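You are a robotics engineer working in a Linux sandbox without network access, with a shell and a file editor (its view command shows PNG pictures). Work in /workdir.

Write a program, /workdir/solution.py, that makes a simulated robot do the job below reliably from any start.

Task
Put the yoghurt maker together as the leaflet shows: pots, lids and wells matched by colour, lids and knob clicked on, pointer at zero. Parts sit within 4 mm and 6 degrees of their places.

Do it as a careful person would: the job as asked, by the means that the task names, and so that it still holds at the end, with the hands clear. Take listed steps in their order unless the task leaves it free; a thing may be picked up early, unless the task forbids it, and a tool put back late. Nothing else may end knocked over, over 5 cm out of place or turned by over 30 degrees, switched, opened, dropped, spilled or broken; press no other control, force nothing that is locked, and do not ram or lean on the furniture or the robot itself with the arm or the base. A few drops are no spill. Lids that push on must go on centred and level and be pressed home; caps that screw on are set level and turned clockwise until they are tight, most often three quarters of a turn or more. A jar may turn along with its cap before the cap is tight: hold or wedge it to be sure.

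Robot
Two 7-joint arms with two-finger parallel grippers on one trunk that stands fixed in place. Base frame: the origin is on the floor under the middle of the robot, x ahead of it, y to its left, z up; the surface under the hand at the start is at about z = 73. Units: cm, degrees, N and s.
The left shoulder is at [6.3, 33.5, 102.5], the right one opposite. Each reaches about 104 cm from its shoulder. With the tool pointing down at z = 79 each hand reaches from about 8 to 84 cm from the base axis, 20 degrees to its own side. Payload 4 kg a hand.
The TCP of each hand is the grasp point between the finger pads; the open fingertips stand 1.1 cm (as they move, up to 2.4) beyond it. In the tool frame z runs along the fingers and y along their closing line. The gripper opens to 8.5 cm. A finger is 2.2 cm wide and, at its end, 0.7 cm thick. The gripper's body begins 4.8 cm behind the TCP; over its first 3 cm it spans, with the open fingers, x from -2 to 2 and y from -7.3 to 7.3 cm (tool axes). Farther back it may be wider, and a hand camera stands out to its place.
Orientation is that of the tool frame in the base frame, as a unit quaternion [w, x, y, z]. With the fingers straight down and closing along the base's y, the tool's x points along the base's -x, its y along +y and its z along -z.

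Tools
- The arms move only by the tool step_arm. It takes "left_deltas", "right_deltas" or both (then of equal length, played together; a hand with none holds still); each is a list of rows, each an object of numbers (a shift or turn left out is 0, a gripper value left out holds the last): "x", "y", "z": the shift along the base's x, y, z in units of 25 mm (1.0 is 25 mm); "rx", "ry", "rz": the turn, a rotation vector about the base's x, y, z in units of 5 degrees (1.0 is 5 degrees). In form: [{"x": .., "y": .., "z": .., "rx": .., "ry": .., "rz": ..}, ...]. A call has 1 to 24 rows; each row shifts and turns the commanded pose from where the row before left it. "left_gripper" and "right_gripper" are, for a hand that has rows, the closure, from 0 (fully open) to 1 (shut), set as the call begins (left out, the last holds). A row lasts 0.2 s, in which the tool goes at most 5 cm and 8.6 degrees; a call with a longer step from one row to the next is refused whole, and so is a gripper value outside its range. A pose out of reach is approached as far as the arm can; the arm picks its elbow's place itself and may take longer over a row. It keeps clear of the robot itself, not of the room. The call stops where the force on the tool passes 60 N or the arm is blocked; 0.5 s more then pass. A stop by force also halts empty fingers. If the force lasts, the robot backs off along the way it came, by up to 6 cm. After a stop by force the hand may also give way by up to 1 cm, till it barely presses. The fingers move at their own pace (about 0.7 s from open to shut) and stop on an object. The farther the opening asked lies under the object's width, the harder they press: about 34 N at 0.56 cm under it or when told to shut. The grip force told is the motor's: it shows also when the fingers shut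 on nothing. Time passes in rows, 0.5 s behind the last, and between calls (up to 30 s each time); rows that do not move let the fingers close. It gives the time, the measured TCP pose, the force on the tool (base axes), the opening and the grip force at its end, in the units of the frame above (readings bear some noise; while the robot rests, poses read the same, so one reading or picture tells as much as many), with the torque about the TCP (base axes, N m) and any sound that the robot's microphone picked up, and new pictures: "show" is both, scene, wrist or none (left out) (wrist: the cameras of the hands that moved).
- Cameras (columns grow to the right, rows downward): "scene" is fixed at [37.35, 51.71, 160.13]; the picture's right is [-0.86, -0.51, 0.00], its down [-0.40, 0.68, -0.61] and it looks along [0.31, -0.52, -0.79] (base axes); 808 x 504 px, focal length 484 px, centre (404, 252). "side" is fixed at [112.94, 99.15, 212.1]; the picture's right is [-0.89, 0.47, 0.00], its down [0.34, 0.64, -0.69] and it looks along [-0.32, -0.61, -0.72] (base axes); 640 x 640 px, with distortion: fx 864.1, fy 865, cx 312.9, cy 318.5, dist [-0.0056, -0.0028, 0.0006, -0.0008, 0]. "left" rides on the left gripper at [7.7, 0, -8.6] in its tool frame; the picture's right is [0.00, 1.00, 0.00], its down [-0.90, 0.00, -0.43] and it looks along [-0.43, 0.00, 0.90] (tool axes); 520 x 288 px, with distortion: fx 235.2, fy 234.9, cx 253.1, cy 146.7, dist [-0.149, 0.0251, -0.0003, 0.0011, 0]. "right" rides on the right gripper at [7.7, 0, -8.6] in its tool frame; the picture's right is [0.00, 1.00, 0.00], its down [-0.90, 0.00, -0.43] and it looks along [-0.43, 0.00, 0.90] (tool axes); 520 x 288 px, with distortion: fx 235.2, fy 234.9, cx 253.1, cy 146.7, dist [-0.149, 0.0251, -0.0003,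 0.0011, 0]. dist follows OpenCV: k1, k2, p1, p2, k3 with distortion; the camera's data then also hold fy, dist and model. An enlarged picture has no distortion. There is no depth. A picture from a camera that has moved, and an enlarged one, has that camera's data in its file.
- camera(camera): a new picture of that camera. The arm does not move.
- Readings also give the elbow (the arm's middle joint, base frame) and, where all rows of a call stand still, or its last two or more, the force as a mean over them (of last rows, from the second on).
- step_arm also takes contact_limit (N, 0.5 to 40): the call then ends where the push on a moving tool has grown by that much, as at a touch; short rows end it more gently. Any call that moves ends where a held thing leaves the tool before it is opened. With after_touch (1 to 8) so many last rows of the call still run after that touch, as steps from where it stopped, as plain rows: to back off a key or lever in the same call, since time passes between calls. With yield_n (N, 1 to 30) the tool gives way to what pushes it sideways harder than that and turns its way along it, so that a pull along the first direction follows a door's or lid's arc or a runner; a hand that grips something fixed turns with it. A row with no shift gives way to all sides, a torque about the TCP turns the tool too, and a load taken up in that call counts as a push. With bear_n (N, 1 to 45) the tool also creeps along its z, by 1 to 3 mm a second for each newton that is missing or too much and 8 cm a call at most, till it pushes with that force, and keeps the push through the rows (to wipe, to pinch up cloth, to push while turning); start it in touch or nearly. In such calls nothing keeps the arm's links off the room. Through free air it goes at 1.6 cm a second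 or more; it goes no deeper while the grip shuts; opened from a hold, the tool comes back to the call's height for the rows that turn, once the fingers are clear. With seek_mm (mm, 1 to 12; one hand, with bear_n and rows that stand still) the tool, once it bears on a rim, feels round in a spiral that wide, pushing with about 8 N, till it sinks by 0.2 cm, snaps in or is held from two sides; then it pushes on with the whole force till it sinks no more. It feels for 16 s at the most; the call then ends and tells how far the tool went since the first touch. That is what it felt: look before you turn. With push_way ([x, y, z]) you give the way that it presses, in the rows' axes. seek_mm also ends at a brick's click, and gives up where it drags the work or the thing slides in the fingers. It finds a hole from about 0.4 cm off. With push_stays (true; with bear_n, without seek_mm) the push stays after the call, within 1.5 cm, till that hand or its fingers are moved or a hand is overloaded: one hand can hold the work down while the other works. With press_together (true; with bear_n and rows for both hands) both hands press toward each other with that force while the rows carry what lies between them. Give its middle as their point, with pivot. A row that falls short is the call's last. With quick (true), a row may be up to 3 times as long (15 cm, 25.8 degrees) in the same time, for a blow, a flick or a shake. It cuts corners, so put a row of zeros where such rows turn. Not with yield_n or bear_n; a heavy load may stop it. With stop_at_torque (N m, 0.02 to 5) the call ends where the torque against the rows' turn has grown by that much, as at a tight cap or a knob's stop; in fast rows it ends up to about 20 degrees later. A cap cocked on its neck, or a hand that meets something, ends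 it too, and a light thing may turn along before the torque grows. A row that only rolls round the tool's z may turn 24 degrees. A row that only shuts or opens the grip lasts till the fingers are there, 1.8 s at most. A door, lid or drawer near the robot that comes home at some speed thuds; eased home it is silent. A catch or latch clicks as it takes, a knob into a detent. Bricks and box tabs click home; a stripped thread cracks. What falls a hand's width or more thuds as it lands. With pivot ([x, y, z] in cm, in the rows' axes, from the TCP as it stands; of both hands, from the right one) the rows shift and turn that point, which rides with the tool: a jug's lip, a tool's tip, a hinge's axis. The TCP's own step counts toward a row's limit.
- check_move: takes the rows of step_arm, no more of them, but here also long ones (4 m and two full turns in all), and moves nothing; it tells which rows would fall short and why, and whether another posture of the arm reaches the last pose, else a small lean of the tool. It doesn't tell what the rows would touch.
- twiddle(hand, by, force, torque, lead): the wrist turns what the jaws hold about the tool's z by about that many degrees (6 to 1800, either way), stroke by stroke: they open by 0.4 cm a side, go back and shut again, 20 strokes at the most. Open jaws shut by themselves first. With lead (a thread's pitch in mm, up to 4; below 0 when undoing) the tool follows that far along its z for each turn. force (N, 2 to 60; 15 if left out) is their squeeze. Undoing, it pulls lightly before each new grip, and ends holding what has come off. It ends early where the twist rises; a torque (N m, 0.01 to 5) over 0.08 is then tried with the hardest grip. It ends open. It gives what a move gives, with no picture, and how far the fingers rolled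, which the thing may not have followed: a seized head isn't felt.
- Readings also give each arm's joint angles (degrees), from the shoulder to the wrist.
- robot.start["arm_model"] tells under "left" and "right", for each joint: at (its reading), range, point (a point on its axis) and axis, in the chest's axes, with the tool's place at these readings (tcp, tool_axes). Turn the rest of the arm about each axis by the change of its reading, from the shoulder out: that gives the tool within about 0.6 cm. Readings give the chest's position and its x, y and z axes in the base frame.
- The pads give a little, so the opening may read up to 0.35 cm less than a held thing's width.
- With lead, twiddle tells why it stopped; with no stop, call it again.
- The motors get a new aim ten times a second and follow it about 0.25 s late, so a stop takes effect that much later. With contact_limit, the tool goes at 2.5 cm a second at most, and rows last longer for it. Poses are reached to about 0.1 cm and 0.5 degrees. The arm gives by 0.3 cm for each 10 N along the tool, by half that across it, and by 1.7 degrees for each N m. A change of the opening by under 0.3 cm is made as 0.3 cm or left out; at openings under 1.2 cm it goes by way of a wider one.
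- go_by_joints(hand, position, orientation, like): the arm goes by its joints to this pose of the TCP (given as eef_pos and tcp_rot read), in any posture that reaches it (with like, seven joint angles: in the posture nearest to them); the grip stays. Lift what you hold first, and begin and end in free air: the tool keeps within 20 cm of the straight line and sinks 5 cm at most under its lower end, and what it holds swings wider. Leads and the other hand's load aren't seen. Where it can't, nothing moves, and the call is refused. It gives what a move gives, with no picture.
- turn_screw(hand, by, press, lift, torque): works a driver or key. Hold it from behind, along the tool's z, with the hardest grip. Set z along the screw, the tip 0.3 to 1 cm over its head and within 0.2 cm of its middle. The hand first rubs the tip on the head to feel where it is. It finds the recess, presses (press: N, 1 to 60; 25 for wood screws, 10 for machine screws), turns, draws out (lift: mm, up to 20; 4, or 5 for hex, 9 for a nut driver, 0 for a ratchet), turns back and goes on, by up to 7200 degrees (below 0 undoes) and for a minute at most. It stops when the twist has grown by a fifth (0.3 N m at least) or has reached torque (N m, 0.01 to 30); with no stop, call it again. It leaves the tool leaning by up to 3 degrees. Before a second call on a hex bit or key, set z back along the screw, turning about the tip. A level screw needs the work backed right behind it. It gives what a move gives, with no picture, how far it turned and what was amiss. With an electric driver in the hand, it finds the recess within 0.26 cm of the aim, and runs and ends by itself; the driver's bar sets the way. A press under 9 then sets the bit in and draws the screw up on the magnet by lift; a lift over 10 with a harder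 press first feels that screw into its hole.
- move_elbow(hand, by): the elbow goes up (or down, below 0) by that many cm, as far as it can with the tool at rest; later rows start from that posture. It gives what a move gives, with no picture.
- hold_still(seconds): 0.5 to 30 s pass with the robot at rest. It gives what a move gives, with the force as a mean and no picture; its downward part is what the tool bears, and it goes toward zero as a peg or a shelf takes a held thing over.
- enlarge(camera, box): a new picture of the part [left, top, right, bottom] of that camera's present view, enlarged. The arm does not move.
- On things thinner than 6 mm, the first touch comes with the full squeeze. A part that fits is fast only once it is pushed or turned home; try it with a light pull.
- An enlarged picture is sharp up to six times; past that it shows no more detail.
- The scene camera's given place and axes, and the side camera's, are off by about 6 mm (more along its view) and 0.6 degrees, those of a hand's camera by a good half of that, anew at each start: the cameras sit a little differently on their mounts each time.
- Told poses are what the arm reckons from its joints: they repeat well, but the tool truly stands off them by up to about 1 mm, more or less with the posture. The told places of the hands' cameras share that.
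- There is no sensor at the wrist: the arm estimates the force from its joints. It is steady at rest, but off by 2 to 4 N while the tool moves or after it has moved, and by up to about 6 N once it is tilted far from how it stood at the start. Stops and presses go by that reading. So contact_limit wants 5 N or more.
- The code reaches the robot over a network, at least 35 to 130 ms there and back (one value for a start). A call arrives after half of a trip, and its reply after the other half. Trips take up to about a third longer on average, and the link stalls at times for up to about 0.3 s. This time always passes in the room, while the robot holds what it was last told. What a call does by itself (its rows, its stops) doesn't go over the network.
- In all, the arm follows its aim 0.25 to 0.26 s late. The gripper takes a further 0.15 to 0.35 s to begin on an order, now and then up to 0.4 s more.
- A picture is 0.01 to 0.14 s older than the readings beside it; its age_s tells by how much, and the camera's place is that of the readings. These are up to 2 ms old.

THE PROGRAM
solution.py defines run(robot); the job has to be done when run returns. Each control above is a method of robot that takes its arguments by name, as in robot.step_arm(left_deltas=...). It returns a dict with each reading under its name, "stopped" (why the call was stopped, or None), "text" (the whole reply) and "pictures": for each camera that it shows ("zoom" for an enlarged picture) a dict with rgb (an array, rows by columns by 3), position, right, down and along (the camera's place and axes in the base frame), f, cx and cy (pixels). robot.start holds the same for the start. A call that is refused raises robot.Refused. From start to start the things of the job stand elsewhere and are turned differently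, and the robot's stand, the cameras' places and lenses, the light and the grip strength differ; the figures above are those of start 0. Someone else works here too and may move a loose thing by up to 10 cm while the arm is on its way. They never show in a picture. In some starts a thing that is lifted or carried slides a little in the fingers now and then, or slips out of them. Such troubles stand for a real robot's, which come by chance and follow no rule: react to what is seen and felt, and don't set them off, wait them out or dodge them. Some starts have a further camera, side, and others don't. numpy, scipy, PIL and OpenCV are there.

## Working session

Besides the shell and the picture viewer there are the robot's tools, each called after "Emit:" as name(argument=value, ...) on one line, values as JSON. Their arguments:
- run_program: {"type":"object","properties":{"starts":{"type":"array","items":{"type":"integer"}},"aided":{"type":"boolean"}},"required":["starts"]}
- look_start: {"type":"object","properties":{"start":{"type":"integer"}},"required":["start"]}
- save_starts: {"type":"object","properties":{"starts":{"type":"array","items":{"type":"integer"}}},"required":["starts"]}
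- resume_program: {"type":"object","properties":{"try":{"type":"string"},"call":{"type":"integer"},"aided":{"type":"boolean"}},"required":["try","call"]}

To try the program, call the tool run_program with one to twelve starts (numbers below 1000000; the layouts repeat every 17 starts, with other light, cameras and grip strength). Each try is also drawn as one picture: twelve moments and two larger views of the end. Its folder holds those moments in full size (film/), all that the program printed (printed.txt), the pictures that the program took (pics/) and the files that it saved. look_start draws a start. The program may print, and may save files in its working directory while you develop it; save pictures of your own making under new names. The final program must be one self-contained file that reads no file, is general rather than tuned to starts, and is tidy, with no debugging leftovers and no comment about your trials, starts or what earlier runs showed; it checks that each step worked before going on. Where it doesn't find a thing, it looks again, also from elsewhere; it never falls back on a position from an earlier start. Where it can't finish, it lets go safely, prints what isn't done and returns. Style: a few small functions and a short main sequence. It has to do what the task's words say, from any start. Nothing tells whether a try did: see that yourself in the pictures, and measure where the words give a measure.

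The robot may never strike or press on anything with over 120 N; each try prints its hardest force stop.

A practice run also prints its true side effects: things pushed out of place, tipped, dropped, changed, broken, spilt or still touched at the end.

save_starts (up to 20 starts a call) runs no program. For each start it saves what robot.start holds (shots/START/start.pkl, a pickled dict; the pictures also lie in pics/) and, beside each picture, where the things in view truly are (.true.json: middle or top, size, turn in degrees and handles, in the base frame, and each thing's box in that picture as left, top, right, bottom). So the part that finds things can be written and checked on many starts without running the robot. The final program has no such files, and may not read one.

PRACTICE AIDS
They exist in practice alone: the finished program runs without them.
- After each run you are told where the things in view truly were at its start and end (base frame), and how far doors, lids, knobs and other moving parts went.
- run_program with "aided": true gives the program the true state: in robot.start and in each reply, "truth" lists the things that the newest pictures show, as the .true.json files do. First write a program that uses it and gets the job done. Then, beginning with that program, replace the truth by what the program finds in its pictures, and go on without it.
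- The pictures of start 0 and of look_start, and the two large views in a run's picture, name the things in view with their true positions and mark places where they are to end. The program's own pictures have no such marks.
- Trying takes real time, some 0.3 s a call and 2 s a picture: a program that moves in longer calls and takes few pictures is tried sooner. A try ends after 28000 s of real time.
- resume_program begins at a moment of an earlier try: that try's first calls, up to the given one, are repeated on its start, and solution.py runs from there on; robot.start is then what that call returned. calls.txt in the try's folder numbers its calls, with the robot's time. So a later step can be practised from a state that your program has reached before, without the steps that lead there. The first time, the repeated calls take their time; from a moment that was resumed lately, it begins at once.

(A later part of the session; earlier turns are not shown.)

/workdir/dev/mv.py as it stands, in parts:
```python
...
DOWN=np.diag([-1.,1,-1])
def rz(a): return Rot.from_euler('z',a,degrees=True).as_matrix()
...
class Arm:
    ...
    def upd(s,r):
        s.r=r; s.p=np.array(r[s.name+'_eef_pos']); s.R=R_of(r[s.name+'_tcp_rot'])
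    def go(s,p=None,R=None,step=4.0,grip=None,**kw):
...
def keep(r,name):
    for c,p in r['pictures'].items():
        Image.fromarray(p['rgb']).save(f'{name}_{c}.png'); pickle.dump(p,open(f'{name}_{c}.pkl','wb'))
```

Emit:
run_program(starts=[13], aided=true)

```text
start 13: the program ran to its end; ended at 21 s after 14 calls; force stops 0; side effects: none; picture: runs/003_start13/film.png
truly, at the start (base frame, cm): yoghurt pot middle [70.9, -19.1, 77.9], turned 122.0 degrees; yoghurt pot middle [56.5, -31.5, 77.9], turned -90.0 degrees; yoghurt pot middle [74.7, -8.5, 77.0], turned 73.0 degrees; yoghurt pot middle [56.5, -14.5, 77.9], turned -90.0 degrees; yoghurt pot middle [56.7, -21.8, 77.9], turned -18.0 degrees; yoghurt pot middle [65.9, -34.3, 77.9], turned 117.0 degrees; clear cover middle [59.9, 38.5, 79.7], turned -178.0 degrees; pot lid middle [49.4, 24.7, 75.2], turned -90.0 degrees; pot lid middle [46.5, -14.5, 75.2], turned -90.0 degrees; pot lid middle [46.5, -23.0, 75.2], turned -90.0 degrees; pot lid middle [58.3, 24.7, 75.2], turned -90.0 degrees; pot lid middle [67.2, 24.7, 75.2], turned -90.0 degrees; pot lid middle [46.5, -31.5, 75.2], turned -90.0 degrees; timer knob middle [36.6, 15.7, 74.5], turned -91.0 degrees; yoghurt maker base middle [56.1, 5.5, 76.7], turned -90.0 degrees; yoghurt maker board middle [55.0, 5.5, 73.7], turned -90.0 degrees
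truly, at the end (base frame, cm): yoghurt pot middle [70.9, -19.1, 77.9], turned 122.0 degrees; yoghurt pot middle [56.5, -31.5, 77.9], turned -90.0 degrees; yoghurt pot middle [74.7, -8.5, 77.0], turned 73.0 degrees; yoghurt pot middle [56.5, -14.5, 77.9], turned -90.0 degrees; yoghurt pot middle [56.7, -21.8, 77.9], turned -18.0 degrees; yoghurt pot middle [65.9, -34.3, 77.9], turned 117.0 degrees; clear cover middle [59.9, 38.5, 79.7], turned -178.0 degrees; pot lid middle [49.4, 24.7, 75.2], turned -90.0 degrees; pot lid middle [46.5, -14.5, 75.2], turned -90.0 degrees; pot lid middle [46.5, -23.0, 75.2], turned -90.0 degrees; pot lid middle [58.3, 24.7, 75.2], turned -90.0 degrees; pot lid middle [67.2, 24.7, 75.2], turned -90.0 degrees; pot lid middle [46.5, -31.5, 75.2], turned -90.0 degrees; timer knob middle [36.6, 15.7, 74.5], turned -91.0 degrees; yoghurt maker base middle [56.1, 5.5, 76.7], turned -90.0 degrees; yoghurt maker board middle [55.0, 5.5, 73.7], turned -90.0 degrees
.01, -47.01, 140.9]
left joints allow a turn about the tool's z of: [10.0, -360.0]
chest position: [-0.02, 0.0, 102.47]
chest axes: [[1.0, 0.0, 0.0], [0.0, 1.0, 0.0], [0.0, 0.0, 1.0]]
clock: 12.6
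left_eef_pos: [56.01, 4.94, 94.93]
left_tcp_rot: [-0.004, 0.0, 1.0, 0.001]
left_contact_force: [-0.6, 1.2, -0.6]
left_ft_torque: [-0.22, -0.21, 0.23]
left_grip_width: 8.51
left_gripper_force: 0.0
left_joint angles: [3.5, 55.1, -65.5, 63.8, 48.0, 87.4, 121.7]
left_elbow: [40.2, 31.8, 127.0]
right_eef_pos: [45.01, -34.91, 110.01]
right_tcp_rot: [0.0, -0.001, 1.0, 0.0]
right_contact_force: [0.5, -1.3, 1.2]
right_ft_torque: [0.15, -0.04, 0.22]
right_grip_width: 8.51
right_gripper_force: 0.2
right_joint angles: [-51.1, 24.9, -73.9, 83.1, 23.8, 89.6, 158.6]
right_elbow: [16.01, -47.01, 140.9]
left joints allow a turn about the tool's z of: [60.0, -350.0]
chest position: [-0.02, 0.0, 102.47]
chest axes: [[1.0, 0.0, 0.0], [0.0, 1.0, 0.0], [0.0, 0.0, 1.0]]
clock: 15.1
left_eef_pos: [59.93, 38.02, 99.98]
left_tcp_rot: [0.0, -0.001, 1.0, -0.004]
left_contact_force: [-0.1, -1.4, 0.8]
left_ft_torque: [0.14, -0.16, 0.06]
left_grip_width: 8.51
left_gripper_force: 0.1
left_joint angles: [-35.3, 51.6, -73.5, 66.6, 48.3, 92.3, 153.5]
left_elbow: [32.03, 52.59, 129.1]
right_eef_pos: [45.01, -34.92, 110.01]
right_tcp_rot: [0.0, -0.001, 1.0, 0.0]
right_contact_force: [1.7, -1.9, 1.2]
right_ft_torque: [0.35, 0.23, 0.15]
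right_grip_width: 8.51
right_gripper_force: 0.0
right_joint angles: [-51.1, 24.9, -73.9, 83.1, 23.8, 89.6, 158.6]
right_elbow: [16.01, -47.01, 140.9]
left joints allow a turn about the tool's z of: [30.0, -360.0]
chest position: [-0.02, 0.0, 102.47]
chest axes: [[1.0, 0.0, 0.0], [0.0, 1.0, 0.0], [0.0, 0.0, 1.0]]
clock: 20.7
left_eef_pos: [59.98, 14.96, 104.99]
left_tcp_rot: [0.0, 0.002, 1.0, 0.003]
left_contact_force: [0.3, 0.6, 0.1]
left_ft_torque: [-0.1, -0.1, 0.04]
left_grip_width: 8.51
left_gripper_force: 0.0
left_joint angles: [-4.3, 50.6, -69.3, 51.1, 47.6, 100.9, 136.7]
left_elbow: [38.01, 36.41, 129.61]
right_eef_pos: [55.94, -22.07, 90.12]
right_tcp_rot: [0.0, -0.001, 1.0, 0.0]
right_contact_force: [0.1, -2.0, 0.4]
right_ft_torque: [0.45, -0.06, 0.14]
right_grip_width: 8.51
right_gripper_force: 0.1
right_joint angles: [-17.4, 47.1, -55.5, 84.3, 40.0, 69.8, 136.5]
right_elbow: [34.8, -42.88, 131.51]
right joints allow a turn about the tool's z of: [360.0, -50.0]
chest position: [-0.02, 0.0, 102.47]
chest axes: [[1.0, 0.0, 0.0], [0.0, 1.0, 0.0], [0.0, 0.0, 1.0]]
```

```bash
cd /workdir; cat > dev/mont.py <<'E'
import sys
from PIL import Image, ImageDraw
def mont(fs,cols=2,w=780,out='/tmp/m.png'):
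    ims=[Image.open(f).convert('RGB') if isinstance(f,str) else Image.fromarray(f) for f in fs]
    ims=[im.resize((w,int(im.height*w/im.width)),Image.LANCZOS) for im in ims]
    h=max(im.height for im in ims); rows=(len(ims)+cols-1)//cols
    W=Image.new('RGB',(w*cols,h*rows))
    for j,im in enumerate(ims):
        if isinstance(fs[j],str): ImageDraw.Draw(im).text((3,3),'/'.join(fs[j].split('/')[-3:]),fill=(255,0,255))
        W.paste(im,((j%cols)*w,(j//cols)*h))
    W.save(out)
if __name__=='__main__': mont(sys.argv[3:],int(sys.argv[1]),int(sys.argv[2]))
E
cd runs/003_start13; grep -E "eef_pos|angles|allow" printed.txt | head -16; python ../../dev/mont.py 2 780 a_left.png a2_zoom.png b_left.png b2_zoom.png c_left.png c2_zoom.png; cp /tmp/m.png /tmp/m1.png;  python ../../dev/mont.py 2 780 d_left.png e_left.png f_zoom.png g_zoom.png h_zoom.png i_right.png
```

```text
left_eef_pos: [47.04, -0.1, 88.0]
left_joint angles: [19.1, 43.5, -35.3, 82.5, 26.6, 62.6, 120.5]
right_eef_pos: [45.04, -34.91, 109.97]
right_joint angles: [-51.1, 24.9, -73.9, 83.1, 23.8, 89.6, 158.6]
left joints allow a turn about the tool's z of: [80.0, -360.0]
left_eef_pos: [36.56, 15.79, 84.05]
left_joint angles: [1.6, 29.5, -37.3, 120.4, 28.5, 38.7, 121.9]
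right_eef_pos: [45.05, -34.92, 109.96]
right_joint angles: [-51.1, 24.9, -73.9, 83.1, 23.8, 89.6, 158.6]
left joints allow a turn about the tool's z of: [90.0, -360.0]
left_eef_pos: [36.55, 15.64, 85.95]
left_joint angles: [-19.7, 59.8, -89.2, 118.3, 63.2, 75.2, 175.3]
right_eef_pos: [45.05, -34.91, 109.96]
right_joint angles: [-51.1, 24.9, -73.9, 83.1, 23.8, 89.5, 158.6]
left joints allow a turn about the tool's z of: [10.0, -360.0]
left_eef_pos: [56.01, 4.94, 94.93]
```

View /tmp/m1.png

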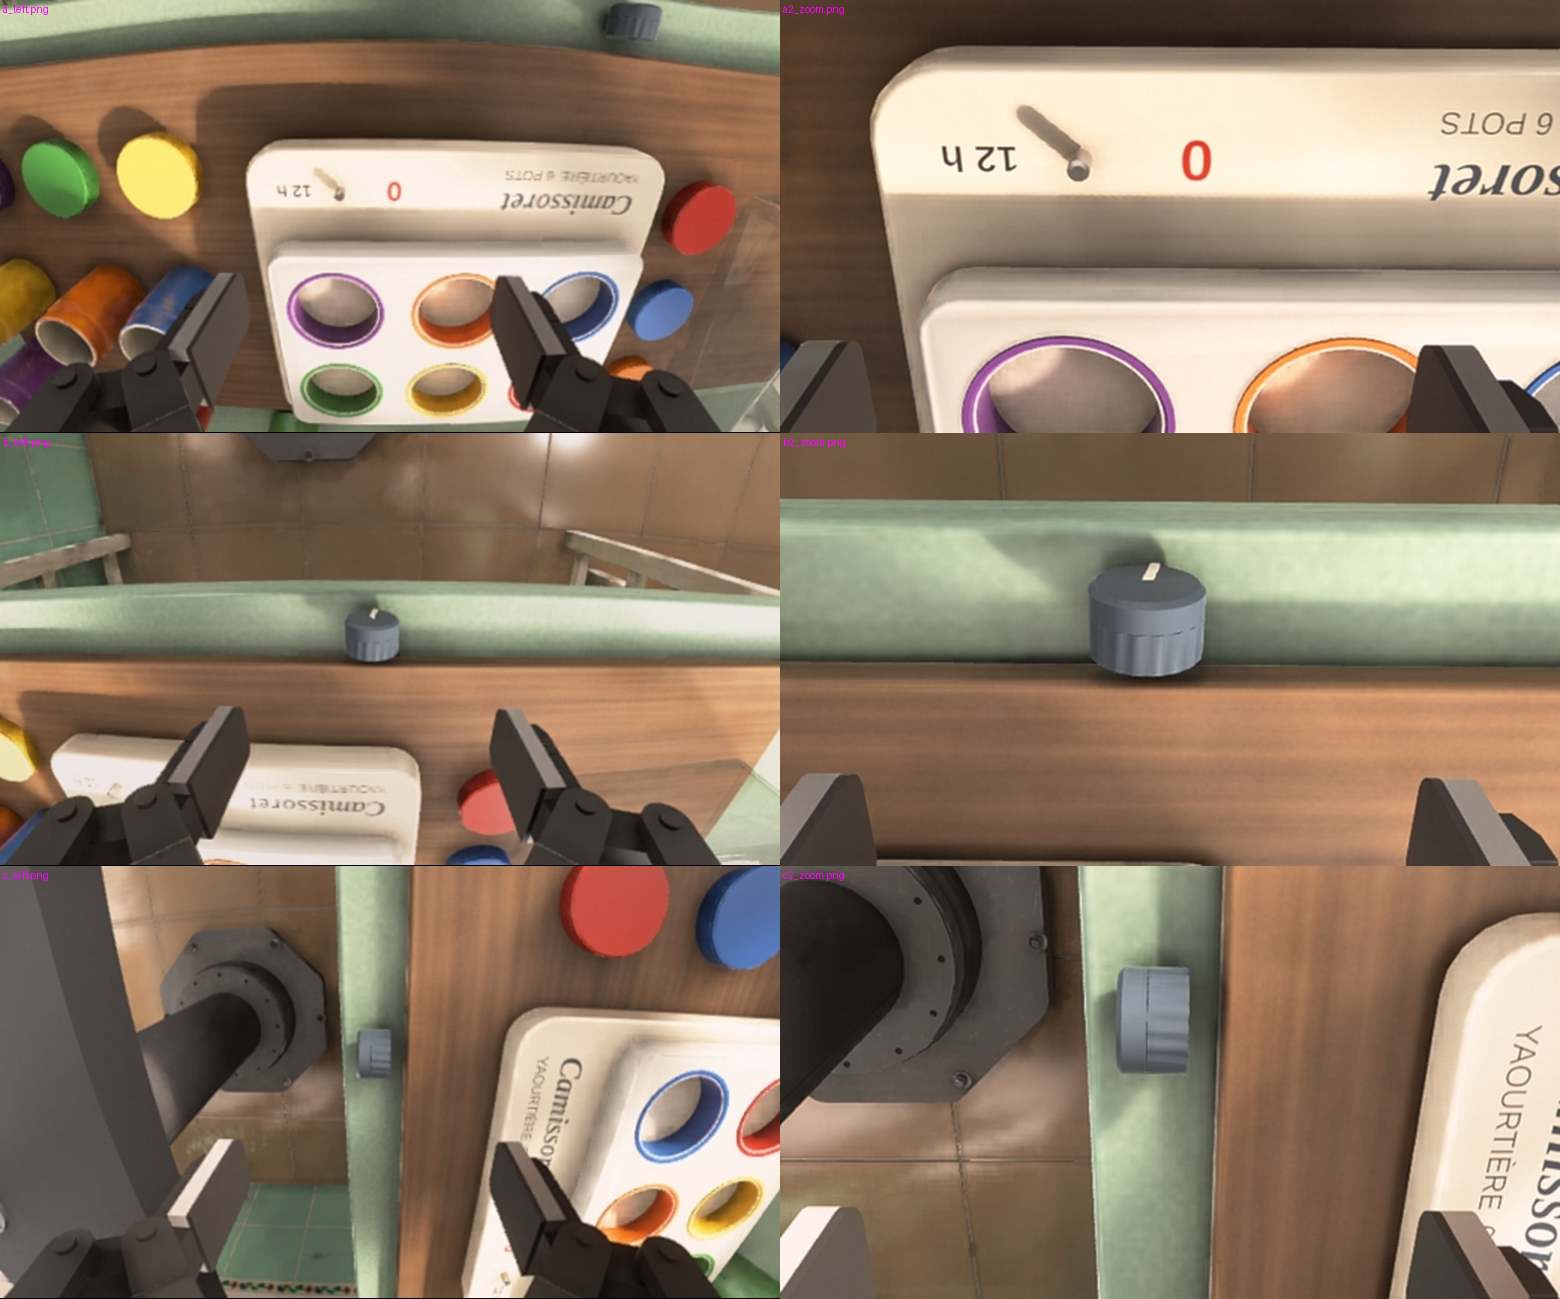

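View /tmp/m.png

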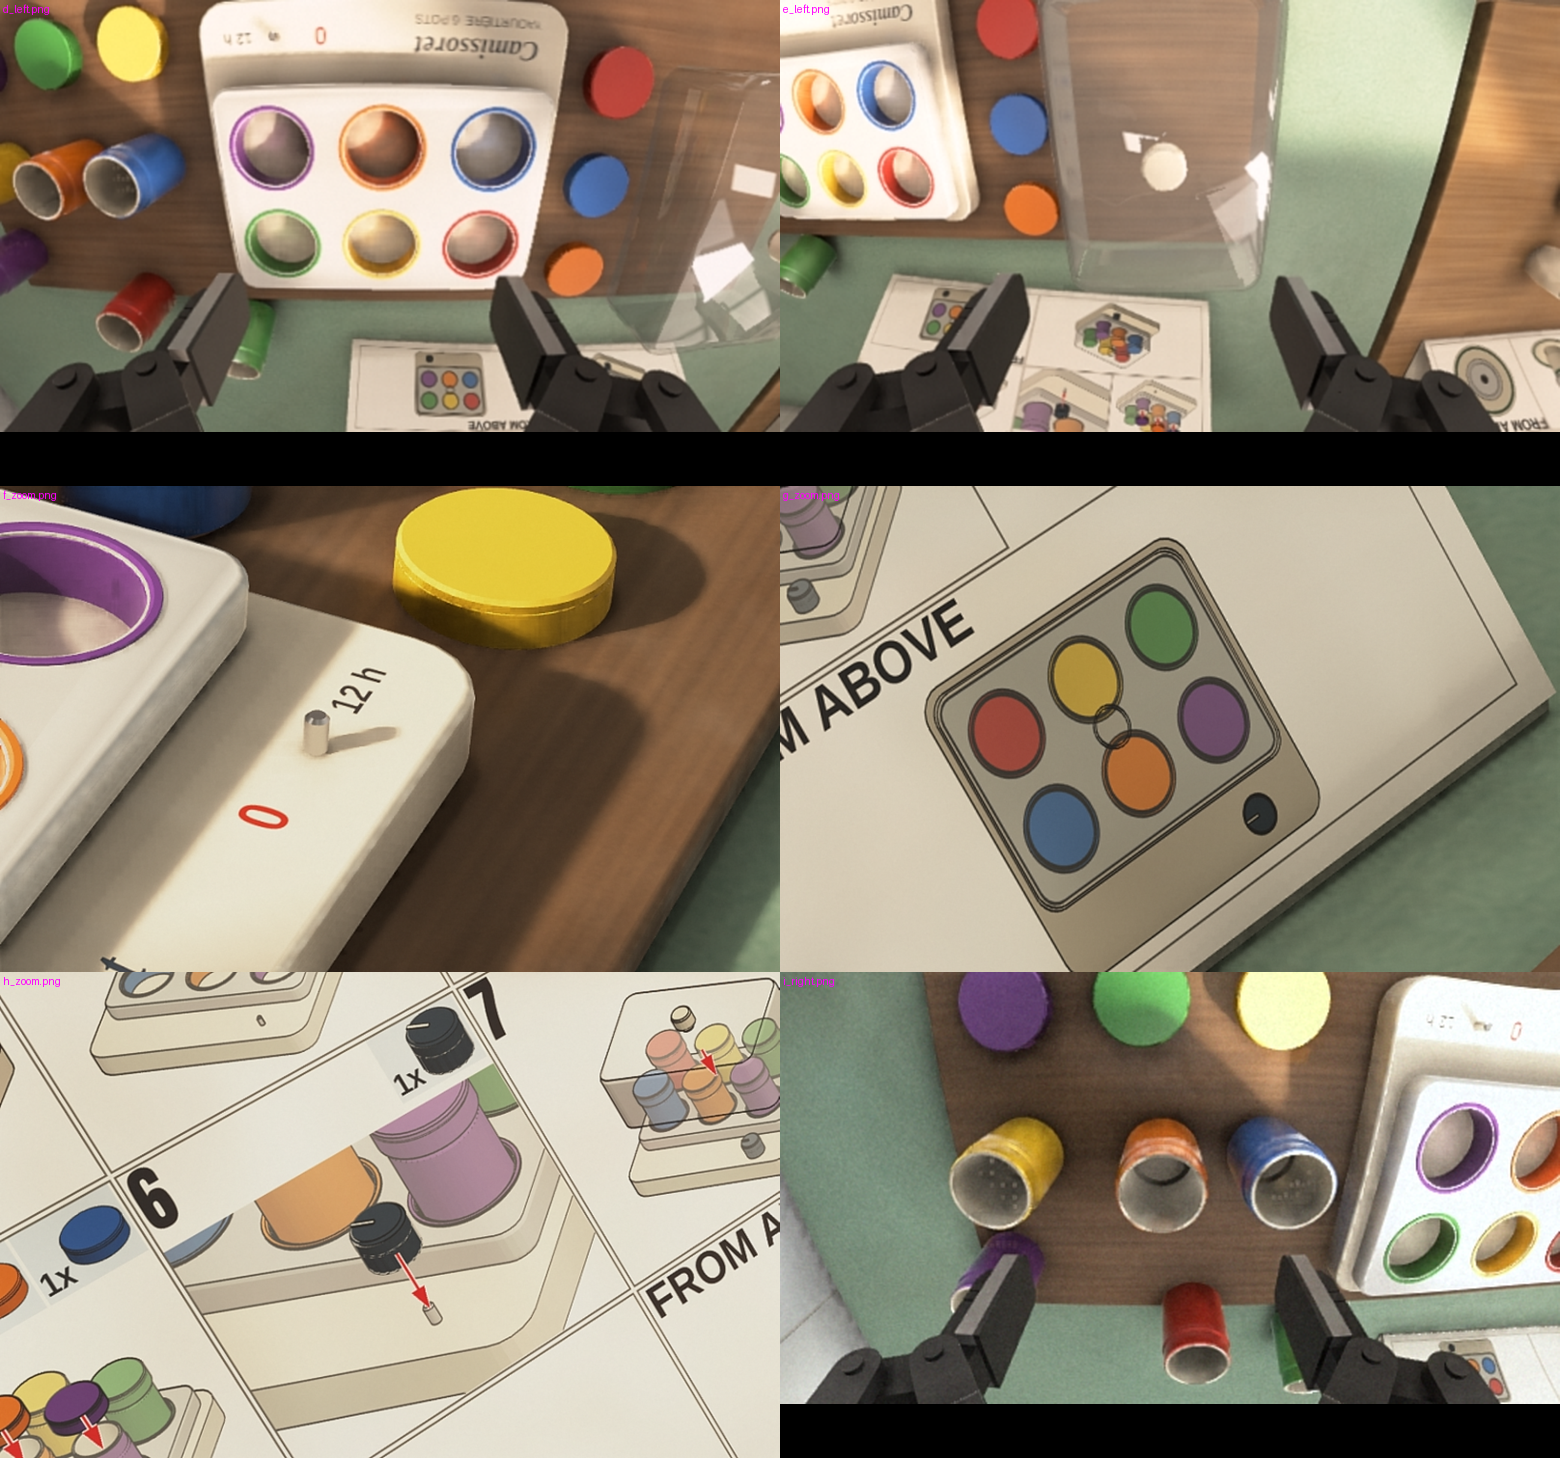

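```bash
cd /workdir; cat > dev/geo.py <<'E'
import numpy as np, cv2, pickle, json
from PIL import Image
def load(f):
    if f.endswith('.pkl'): return pickle.load(open(f,'rb'))
    p=json.load(open(f[:-4]+'.json')); p={k:(np.array(v) if isinstance(v,list) else v) for k,v in p.items()}
    p['rgb']=np.array(Image.open(f).convert('RGB')); return p
def proj(p,X):
    X=np.asarray(X,float)-p['position']
    x,y,z=X@p['right'],X@p['down'],X@p['along']; x=x/z;y=y/z
    if 'dist' in p:
        k1,k2,p1,p2,k3=p['dist']; r=x*x+y*y; g=1+k1*r+k2*r*r+k3*r**3
        x,y=x*g+2*p1*x*y+p2*(r+2*x*x),y*g+p1*(r+2*y*y)+2*p2*x*y
    return np.stack([p['f']*x+p['cx'],p.get('fy',p['f'])*y+p['cy']],-1)
def ortho(p,x0,x1,y0,y1,z,s=20):
    xs=np.arange(x0,x1,1/s); ys=np.arange(y0,y1,1/s)
    X,Y=np.meshgrid(xs,ys,indexing='ij')
    uv=proj(p,np.stack([X,Y,0*X+z],-1)).astype('f4')
    im=cv2.remap(p['rgb'],uv[...,0],uv[...,1],cv2.INTER_CUBIC)
    for x in range(int(np.ceil(x0)),int(x1)+1):
        r=int(round((x-x0)*s)); cv2.line(im,(0,r),(8,r),(0,0,0)); 
        if x%2==0: cv2.putText(im,str(x),(10,r+4),0,.35,(255,0,255))
    for y in range(int(np.ceil(y0)),int(y1)+1):
        c=int(round((y-y0)*s)); cv2.line(im,(c,0),(c,8),(0,0,0)); 
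        if y%2==0: cv2.putText(im,str(y),(c-6,20),0,.35,(255,0,255))
    return im
E
python -c "
import sys; sys.path.insert(0,'dev')
from geo import *; from mont import mont
d='runs/003_start13/'
mont([ortho(load(d+'d_left.pkl'),42,70,-10,21,79,25),ortho(load(d+'a_left.pkl'),42,70,-10,21,77,25)],2,775)
"; cat runs/003_start13/pics/00*left.true.json 2>/dev/null | head -c 300; ls runs/003_start13/pics | head -30
```

```text
000_left.json
000_left.png
000_right.json
000_right.png
000_scene.json
000_scene.png
000_side.json
000_side.png
002_left.json
002_left.png
003_zoom.json
003_zoom.png
004_left.json
004_left.png
006_zoom.json
006_zoom.png
007_left.json
007_left.png
008_zoom.json
008_zoom.png
009_left.json
009_left.png
011_left.json
011_left.png
013_zoom.json
013_zoom.png
014_zoom.json
014_zoom.png
015_zoom.json
015_zoom.png
```

View /tmp/m.png

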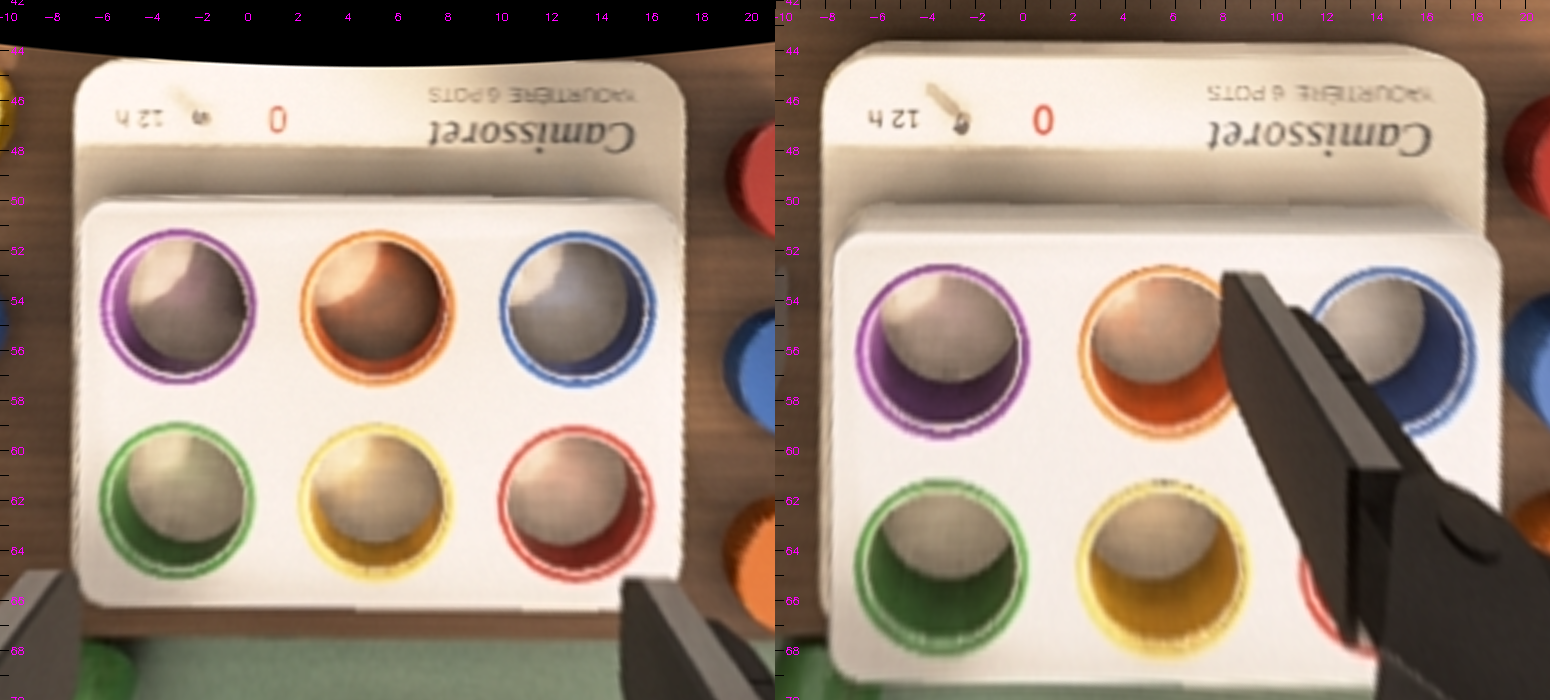

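```bash
cd /workdir; cat >> dev/mv.py <<'E'
def say(tag,a):
    r=a.r; n=a.name
    extra=[l for l in r['text'].split('\n') if not any(l.startswith(k) for k in ('clock','left_','right_','chest','left joints','right joints'))]
    print(tag,'t',r['clock'],'p',r[n+'_eef_pos'],'F',r[n+'_contact_force'],'T',r[n+'_ft_torque'],'w',r[n+'_grip_width'],r[n+'_gripper_force'],'|',r['stopped'],extra)
def closure(w): return float(np.clip(1-w/8.5,0,1))
def still(a,n=3,**kw):
    g=kw.pop('grip',None)
    if g is not None: kw[a.name+'_gripper']=g
    a.upd(a.robot.step_arm(**{a.name+'_deltas':[{'x':0}]*n},**kw)); return a.r
def zoom(a,name,box=(150,140,360,288)):
    keep(a.robot.enlarge(camera=a.name,box=list(box)),name)
E
cat dev/mv.py > solution.py; cat >> solution.py <<'E'
def run(robot):
    L,A=Arm(robot,'left'),Arm(robot,'right')
    print(robot.start['truth'][:2])
    L.go([45,35,105],DOWN)
    A.go([60.5,-14.5,92],DOWN,grip=closure(7.0)); say('hover',A)
    A.go([60.5,-14.5,79.6],DOWN); say('down',A); zoom(A,'a')
    still(A,1,grip=1); say('shut',A); print(A.r.keys())
    A.go([60.5,-14.5,86],DOWN); say('lift',A); zoom(A,'b')
    A.go([57.2,-2.5,86],DOWN); say('over',A); zoom(A,'c')
    A.go([57.2,-2.5,81],DOWN,step=0.5,contact_limit=8); say('in',A); zoom(A,'d')
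    still(A,1,grip=closure(6.2)); say('open',A)
    A.go([57.2,-2.5,92],DOWN); say('up',A); zoom(A,'e',(150,70,360,220))
    # green lid
    A.go([36.9,-23.8,92],DOWN,grip=closure(7.5)); say('hover',A)
    A.go([36.9,-23.8,77.5],DOWN); zoom(A,'f')
    A.go([36.9,-23.8,76.5],DOWN,step=.5,contact_limit=8); say('down',A)
    still(A,1,grip=1); say('shut',A)
    A.go([36.9,-23.8,88],DOWN); say('lift',A); zoom(A,'g')
    A.go([57.2,-2.5,88],DOWN); say('over',A); zoom(A,'h')
    A.go([57.2,-2.5,83],DOWN,step=.3,contact_limit=6); say('touch',A)
    for f in (8,14,20,26,32):
        still(A,5,bear_n=f); say(f'bear{f}',A)
    still(A,1,grip=closure(6.6)); say('open',A)
    A.go([57.2,-2.5,92],DOWN); say('up',A); zoom(A,'i',(150,70,360,220))
    # finger tip length
    A.go([45,-30,80],DOWN,grip=closure(5.7))
    for w in (5.7,3.0,7.5,8.5):
        still(A,1,grip=closure(w))
        A.go([45,-30,74],DOWN,step=.2,contact_limit=6); say(f'tip{w}',A)
        A.go([45,-30,78],DOWN)
    A.go([45,-30,95],DOWN)
E
```

```text
(no output)
```

Emit:
run_program(starts=[3], aided=true)

```text
start 3: the program ran to its end; ended at 67 s after 46 calls; force stops 0; side effects: none; picture: runs/004_start3/film.png
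truly, at the start (base frame, cm): yoghurt pot middle [60.5, -23.0, 77.9], turned -90.0 degrees; yoghurt pot middle [50.6, -35.6, 77.9], turned 93.0 degrees; yoghurt pot middle [60.5, -14.5, 77.9], turned -90.0 degrees; yoghurt pot middle [51.5, -14.5, 77.9], turned -90.0 degrees; yoghurt pot middle [51.5, -23.0, 77.9], turned -90.0 degrees; yoghurt pot middle [60.7, -34.8, 77.9], turned -143.0 degrees; clear cover middle [54.3, 48.3, 79.7], turned 106.0 degrees; pot lid middle [44.4, 24.7, 75.2], turned -90.0 degrees; pot lid middle [39.5, -13.7, 75.2], turned 50.0 degrees; pot lid middle [36.9, -23.8, 75.2], turned 33.0 degrees; pot lid middle [53.3, 24.7, 75.2], turned -90.0 degrees; pot lid middle [62.2, 24.7, 75.2], turned -90.0 degrees; pot lid middle [39.1, -33.4, 75.2], turned -46.0 degrees; timer knob middle [34.5, 10.4, 75.4], turned -87.0 degrees; yoghurt maker base middle [51.1, 5.5, 76.7], turned -90.0 degrees; yoghurt maker board middle [50.0, 5.5, 73.7], turned -90.0 degrees
truly, at the end (base frame, cm): yoghurt pot middle [60.5, -23.0, 77.9], turned -90.0 degrees; yoghurt pot middle [50.6, -35.6, 77.9], turned 93.0 degrees; yoghurt pot middle [57.3, -2.5, 80.5], turned -90.0 degrees; yoghurt pot middle [51.5, -14.5, 77.9], turned -90.0 degrees; yoghurt pot middle [48.7, -28.6, 77.2], turned -22.0 degrees; yoghurt pot middle [60.7, -34.8, 77.9], turned -143.0 degrees; clear cover middle [54.3, 48.3, 79.7], turned 106.0 degrees; pot lid middle [44.4, 24.7, 75.2], turned -90.0 degrees; pot lid middle [39.5, -13.7, 75.2], turned 50.0 degrees; pot lid middle [57.3, -2.5, 83.5], turned 33.0 degrees; pot lid middle [53.3, 24.7, 75.2], turned -90.0 degrees; pot lid middle [62.2, 24.7, 75.2], turned -90.0 degrees; pot lid middle [39.1, -33.4, 75.2], turned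 -46.0 degrees; timer knob middle [34.5, 10.4, 75.4], turned -87.0 degrees; yoghurt maker base middle [51.1, 5.5, 76.7], turned -90.0 degrees; yoghurt maker board middle [50.0, 5.5, 73.7], turned -90.0 degrees
ed; the commanded pose now lies on the row's line, as far along as the tool got"]
bear8 t 32.8 p [57.3, -2.52, 84.87] F [-0.2, -0.4, 8.8] T [-0.1, -0.08, 0.14] w 5.68 44.6 | None []
bear14 t 34.4 p [57.31, -2.49, 84.86] F [-1.2, -1.2, 13.4] T [-0.12, -0.06, 0.15] w 5.68 44.5 | None []
bear20 t 36.0 p [57.36, -2.45, 84.83] F [-2.8, -2.8, 19.3] T [-0.1, -0.07, 0.12] w 5.68 45.1 | None []
bear26 t 37.6 p [57.39, -2.46, 84.72] F [-4.9, -4.4, 25.6] T [-0.18, -0.04, 0.13] w 5.68 44.5 | None ['heard: snap']
bear32 t 39.2 p [57.46, -2.47, 83.94] F [-2.5, -3.5, 25.0] T [-0.04, -0.01, 0.2] w 5.68 43.0 | None []
open t 40.6 p [57.51, -2.44, 83.92] F [-0.4, -0.3, 0.9] T [-0.01, -0.01, 0.13] w 6.65 0.0 | None []
up t 41.8 p [56.95, -2.57, 90.42] F [-0.8, -0.5, -0.5] T [-0.05, -0.17, -0.12] w 6.65 0.1 | None []
tip5.7 t 49.7 p [45.05, -30.03, 76.46] F [-0.6, -1.4, 1.2] T [0.19, -0.16, 0.1] w 5.73 0.0 | stopped in row 20 (right hand): the force on the tool changed by as much as was asked; the commanded pose now lies on the row's line, as far along as the tool got ["stopped in row 20 (right hand): the force on the tool changed by as much as was asked; the commanded pose now lies on the row's line, as far along as the tool got"]
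tip3.0 t 54.1 p [44.97, -30.05, 76.86] F [-0.3, -0.5, 1.1] T [0.07, 0.0, 0.19] w 3.04 0.1 | stopped in row 8 (right hand): the force on the tool changed by as much as was asked; the commanded pose now lies on the row's line, as far along as the tool got ["stopped in row 8 (right hand): the force on the tool changed by as much as was asked; the commanded pose now lies on the row's line, as far along as the tool got"]
tip7.5 t 59.5 p [45.01, -29.94, 75.98] F [-1.1, -0.8, 1.9] T [0.13, -0.06, 0.06] w 7.47 0.1 | stopped in row 13 (right hand): the force on the tool changed by as much as was asked; the commanded pose now lies on the row's line, as far along as the tool got ["stopped in row 13 (right hand): the force on the tool changed by as much as was asked; the commanded pose now lies on the row's line, as far along as the tool got"]
tip8.5 t 64.9 p [44.98, -29.98, 75.58] F [-1.0, -0.7, 1.3] T [0.14, -0.05, 0.14] w 8.51 0.0 | stopped in row 14 (right hand): the force on the tool changed by as much as was asked; the commanded pose now lies on the row's line, as far along as the tool got ["stopped in row 14 (right hand): the force on the tool changed by as much as was asked; the commanded pose now lies on the row's line, as far along as the tool got"]
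```

```bash
cd /workdir/runs/004_start3; head -16 printed.txt | cut -c1-420; python ../../dev/mont.py 3 520 {a,b,c,d,e,f,g,h,i}_zoom.png
```

```text
[{'name': 'yoghurt pot', 'centre': [60.5, -23.0, 77.9], 'size': [5.3, 5.3, 6.8], 'yaw': -90.0, 'tilt': 0, 'foot_top_z': [74.5, 81.3]}, {'name': 'yoghurt pot', 'centre': [50.6, -35.6, 77.9], 'size': [5.3, 5.3, 6.8], 'yaw': 93.0, 'tilt': 0, 'foot_top_z': [74.5, 81.3]}]
hover t 4.5 p [60.48, -14.53, 91.98] F [-1.5, -0.3, 0.5] T [0.01, -0.25, -0.07] w 7.04 0.1 | None []
down t 6.6 p [60.53, -14.41, 79.52] F [-1.1, -0.2, 1.0] T [-0.04, -0.19, 0.05] w 7.04 0.0 | None []
shut t 8.7 p [60.55, -14.46, 79.55] F [-1.1, -0.1, 1.1] T [-0.06, -0.16, 0.02] w 5.13 44.9 | None []
dict_keys(['stopped', 'text', 'clock', 'left_eef_pos', 'left_tcp_rot', 'left_contact_force', 'left_mean force', 'left_ft_torque', 'left_grip_width', 'left_gripper_force', 'left_joint angles', 'left_elbow', 'right_eef_pos', 'right_tcp_rot', 'right_contact_force', 'right_mean force', 'right_ft_torque', 'right_grip_width', 'right_gripper_force', 'right_joint angles', 'right_elbow', "right joints allow a turn about the t
lift t 9.7 p [60.44, -14.5, 86.07] F [-0.2, 0.4, -3.0] T [-0.03, -0.03, -0.01] w 5.13 44.1 | None []
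over t 11.3 p [57.24, -2.49, 85.91] F [-0.9, -0.8, -3.5] T [0.08, -0.08, 0.07] w 5.13 44.6 | None []
in t 14.1 p [57.38, -2.47, 82.16] F [0.4, 0.2, -0.9] T [-0.13, -0.16, 0.15] w 5.13 44.2 | stopped in row 10 (right hand): the force on the tool changed by as much as was asked; the commanded pose now lies on the row's line, as far along as the tool got ["stopped in row 10 (right hand): the force on the tool changed by as much as was asked; the commanded pose now lies on the row's line, as far along as the tool got"]
open t 15.5 p [57.29, -2.51, 82.19] F [-0.7, 0.7, 1.1] T [-0.04, -0.15, 0.05] w 6.21 0.0 | None []
up t 16.8 p [57.15, -2.44, 92.05] F [-0.1, -0.1, 0.4] T [-0.1, 0.01, -0.04] w 6.21 0.0 | None []
hover t 19.3 p [36.84, -23.86, 91.82] F [0.2, 1.0, 0.1] T [-0.15, 0.07, 0.07] w 7.47 0.1 | None []
down t 22.1 p [36.92, -23.82, 76.46] F [-0.6, 0.4, 0.7] T [-0.05, -0.09, 0.13] w 7.47 0.0 | None []
shut t 24.0 p [36.96, -23.8, 76.49] F [-0.5, 0.0, 0.6] T [0.02, -0.07, 0.04] w 5.68 44.9 | None []
lift t 25.2 p [36.77, -23.79, 88.06] F [-1.6, -0.2, 0.5] T [0.01, -0.23, -0.04] w 5.68 44.5 | None []
over t 27.8 p [57.25, -2.45, 87.87] F [-1.0, 0.3, 0.8] T [-0.1, -0.2, -0.03] w 5.68 44.7 | None []
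touch t 31.2 p [57.31, -2.53, 84.88] F [-0.1, -0.2, 2.1] T [-0.03, -0.16, 0.14] w 5.68 44.7 | stopped in row 13 (right hand): the force on the tool changed by as much as was asked; the commanded pose now lies on the row's line, as far along as the tool got ["stopped in row 13 (right hand): the force on the tool changed by as much as was asked; the commanded pose now lies on the row's line, as far along as the tool go
```

View /tmp/m.png

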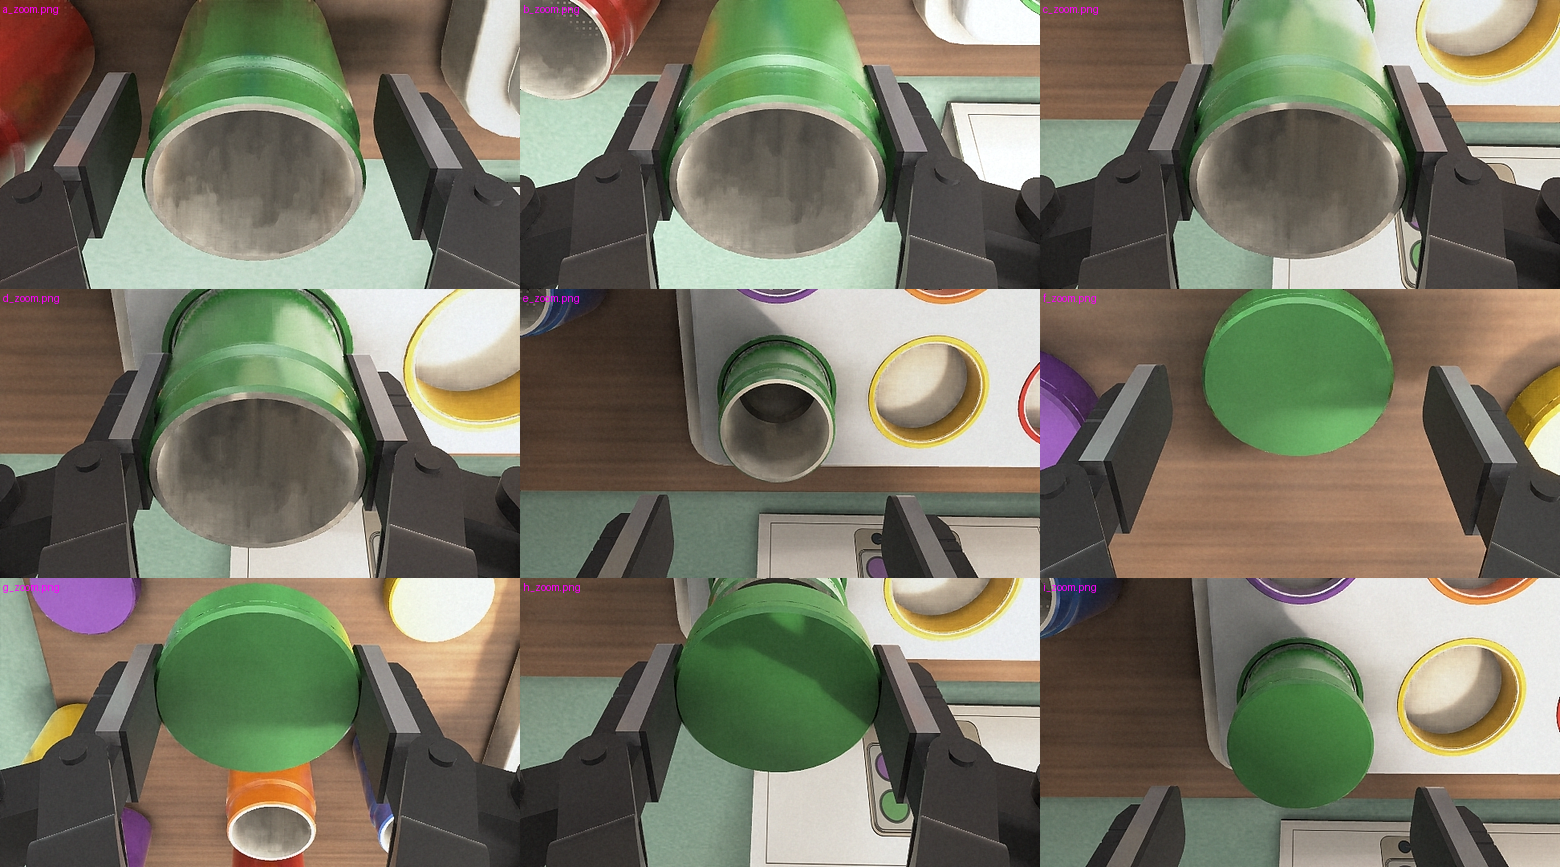

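```bash
cd /workdir; cat dev/mv.py > solution.py; cat >> solution.py <<'E'
def pj(p,X):
    X=np.array(X)-p['position']; z=X@p['along']; return np.array([p['f']*X@p['right']/z+p['cx'],p['f']*X@p['down']/z+p['cy']])
def run(robot):
    L,A=Arm(robot,'left'),Arm(robot,'right')
    cam=robot.start['pictures']['side']
    A.go([45,-40,108],DOWN)
    P=np.array([50,30,100.])
    v=P+[0,0,12]-cam['position']; v/=np.linalg.norm(v); print(v)
    z=np.array([0,0,-1.]); z-=z@v*v; z/=np.linalg.norm(z)
    s=np.cross(v,z)
    for i,(R,g) in enumerate([(np.c_[s,v,z],0),(np.c_[s,v,z]@rz(-90),0),(np.c_[s,v,z]@rz(-90),closure(5.3)),(np.c_[s,v,z]@rz(-180),closure(3))]):
        print(np.linalg.det(R))
        try:
            q=Rot.from_matrix(R).as_quat(); r=robot.go_by_joints(hand='left',position=P.tolist(),orientation=[q[3],*q[:3]]); L.upd(r)
        except robot.Refused as e: print('refused',e); continue
        still(L,1,grip=g); say('pose',L); print(L.r['left_joint angles'])
        c=pj(cam,P-z*12)
        r=robot.enlarge(camera='side',box=[c[0]-150,c[1]-150,c[0]+150,c[1]+150]); r['pictures']['zoom']['P']=L.p; r['pictures']['zoom']['R']=L.R; keep(r,f'h{i}')
    print(robot.check_move(left_deltas=[{'x':4},{'x':10},{'x':10,'rz':30}]))
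E
```

```text
(no output)
```

Emit:
run_program(starts=[3], aided=true)

```text
start 3: the program ran to its end; ended at 24 s after 14 calls; force stops 0; side effects: none; picture: runs/005_start3/film.png
truly, at the start (base frame, cm): yoghurt pot middle [60.5, -23.0, 77.9], turned -90.0 degrees; yoghurt pot middle [50.6, -35.6, 77.9], turned 93.0 degrees; yoghurt pot middle [60.5, -14.5, 77.9], turned -90.0 degrees; yoghurt pot middle [51.5, -14.5, 77.9], turned -90.0 degrees; yoghurt pot middle [51.5, -23.0, 77.9], turned -90.0 degrees; yoghurt pot middle [60.7, -34.8, 77.9], turned -143.0 degrees; clear cover middle [54.3, 48.3, 79.7], turned 106.0 degrees; pot lid middle [44.4, 24.7, 75.2], turned -90.0 degrees; pot lid middle [39.5, -13.7, 75.2], turned 50.0 degrees; pot lid middle [36.9, -23.8, 75.2], turned 33.0 degrees; pot lid middle [53.3, 24.7, 75.2], turned -90.0 degrees; pot lid middle [62.2, 24.7, 75.2], turned -90.0 degrees; pot lid middle [39.1, -33.4, 75.2], turned -46.0 degrees; timer knob middle [34.5, 10.4, 75.4], turned -87.0 degrees; yoghurt maker base middle [51.1, 5.5, 76.7], turned -90.0 degrees; yoghurt maker board middle [50.0, 5.5, 73.7], turned -90.0 degrees
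truly, at the end (base frame, cm): yoghurt pot middle [60.5, -23.0, 77.9], turned -90.0 degrees; yoghurt pot middle [50.6, -35.6, 77.9], turned 93.0 degrees; yoghurt pot middle [60.5, -14.5, 77.9], turned -90.0 degrees; yoghurt pot middle [51.5, -14.5, 77.9], turned -90.0 degrees; yoghurt pot middle [51.5, -23.0, 77.9], turned -90.0 degrees; yoghurt pot middle [60.7, -34.8, 77.9], turned -143.0 degrees; clear cover middle [54.3, 48.3, 79.7], turned 106.0 degrees; pot lid middle [44.4, 24.7, 75.2], turned -90.0 degrees; pot lid middle [39.5, -13.7, 75.2], turned 50.0 degrees; pot lid middle [36.9, -23.8, 75.2], turned 33.0 degrees; pot lid middle [53.3, 24.7, 75.2], turned -90.0 degrees; pot lid middle [62.2, 24.7, 75.2], turned -90.0 degrees; pot lid middle [39.1, -33.4, 75.2], turned -46.0 degrees; timer knob middle [34.5, 10.4, 75.4], turned -87.0 degrees; yoghurt maker base middle [51.1, 5.5, 76.7], turned -90.0 degrees; yoghurt maker board middle [50.0, 5.5, 73.7], turned -90.0 degrees
and would fall short: row 2, 3 (row 2: joint 4 at its end (1 is at the shoulder); short by 7.6 cm and 0.0 degrees; no clear posture reaches the last pose from here)', 'left hand would fall short': 'row 2, 3 (row 2: joint 4 at its end (1 is at the shoulder); short by 7.6 cm and 0.0 degrees; no clear posture reaches the last pose from here)', 'truth': [{'name': 'yoghurt pot', 'centre': [60.5, -23.0, 77.9], 'size': [5.3, 5.3, 6.8], 'yaw': -90.0, 'tilt': 0, 'foot_top_z': [74.5, 81.3]}, {'name': 'yoghurt pot', 'centre': [50.6, -35.6, 77.9], 'size': [5.3, 5.3, 6.8], 'yaw': 93.0, 'tilt': 0, 'foot_top_z': [74.5, 81.3]}, {'name': 'yoghurt pot', 'centre': [60.5, -14.5, 77.9], 'size': [5.3, 5.3, 6.8], 'yaw': -90.0, 'tilt': 0, 'foot_top_z': [74.5, 81.3]}, {'name': 'yoghurt pot', 'centre': [51.5,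 -14.5, 77.9], 'size': [5.3, 5.3, 6.8], 'yaw': -90.0, 'tilt': 0, 'foot_top_z': [74.5, 81.3]}, {'name': 'yoghurt pot', 'centre': [51.5, -23.0, 77.9], 'size': [5.3, 5.3, 6.8], 'yaw': -90.0, 'tilt': 0, 'foot_top_z': [74.5, 81.3]}, {'name': 'yoghurt pot', 'centre': [60.7, -34.8, 77.9], 'size': [5.3, 5.3, 6.8], 'yaw': -143.0, 'tilt': 0, 'foot_top_z': [74.5, 81.3]}, {'name': 'clear cover', 'centre': [54.3, 48.3, 79.7], 'size': [25.3, 17.5, 10.4], 'yaw': 106.0, 'tilt': 0, 'foot_top_z': [74.5, 84.9]}, {'name': 'pot lid', 'centre': [44.4, 24.7, 75.2], 'size': [5.7, 5.7, 1.4], 'yaw': -90.0, 'tilt': 0, 'foot_top_z': [74.5, 75.9]}, {'name': 'pot lid', 'centre': [39.5, -13.7, 75.2], 'size': [5.7, 5.7, 1.4], 'yaw': 50.0, 'tilt': 0, 'foot_top_z': [74.5, 75.9]}, {'name': 'pot lid', 'centre': [36.9, -23.8, 75.2], 'size': [5.7, 5.7, 1.4], 'yaw': 33.0, 'tilt': 0, 'foot_top_z': [74.5, 75.9]}, {'name': 'pot lid', 'centre': [53.3, 24.7, 75.2], 'size': [5.7, 5.7, 1.4], 'yaw': -90.0, 'tilt': 0, 'foot_top_z': [74.5, 75.9]}, {'name': 'pot lid', 'centre': [62.2, 24.7, 75.2], 'size': [5.7, 5.7, 1.4], 'yaw': -90.0, 'tilt': 0, 'foot_top_z': [74.5, 75.9]}, {'name': 'pot lid', 'centre': [39.1, -33.4, 75.2], 'size': [5.7, 5.7, 1.4], 'yaw': -46.0, 'tilt': 0, 'foot_top_z': [74.5, 75.9]}, {'name': 'timer knob', 'centre': [34.5, 10.4, 75.4], 'size': [3.0, 3.0, 1.9], 'yaw': -87.0, 'tilt': 0, 'foot_top_z': [74.5, 76.4]}, {'name': 'yoghurt maker base', 'centre': [51.1, 5.5, 76.7], 'size': [26.6, 23.6, 4.5], 'yaw': -90.0, 'tilt': 0, 'foot_top_z': [74.5, 79.0]}, {'name': 'yoghurt maker board', 'centre': [50.0, 5.5, 73.7], 'size': [86.0, 33.0, 1.5], 'yaw': -90.0, 'tilt': 0, 'foot_top_z': [73.0, 74.5]}], 'pictures': {}}
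```

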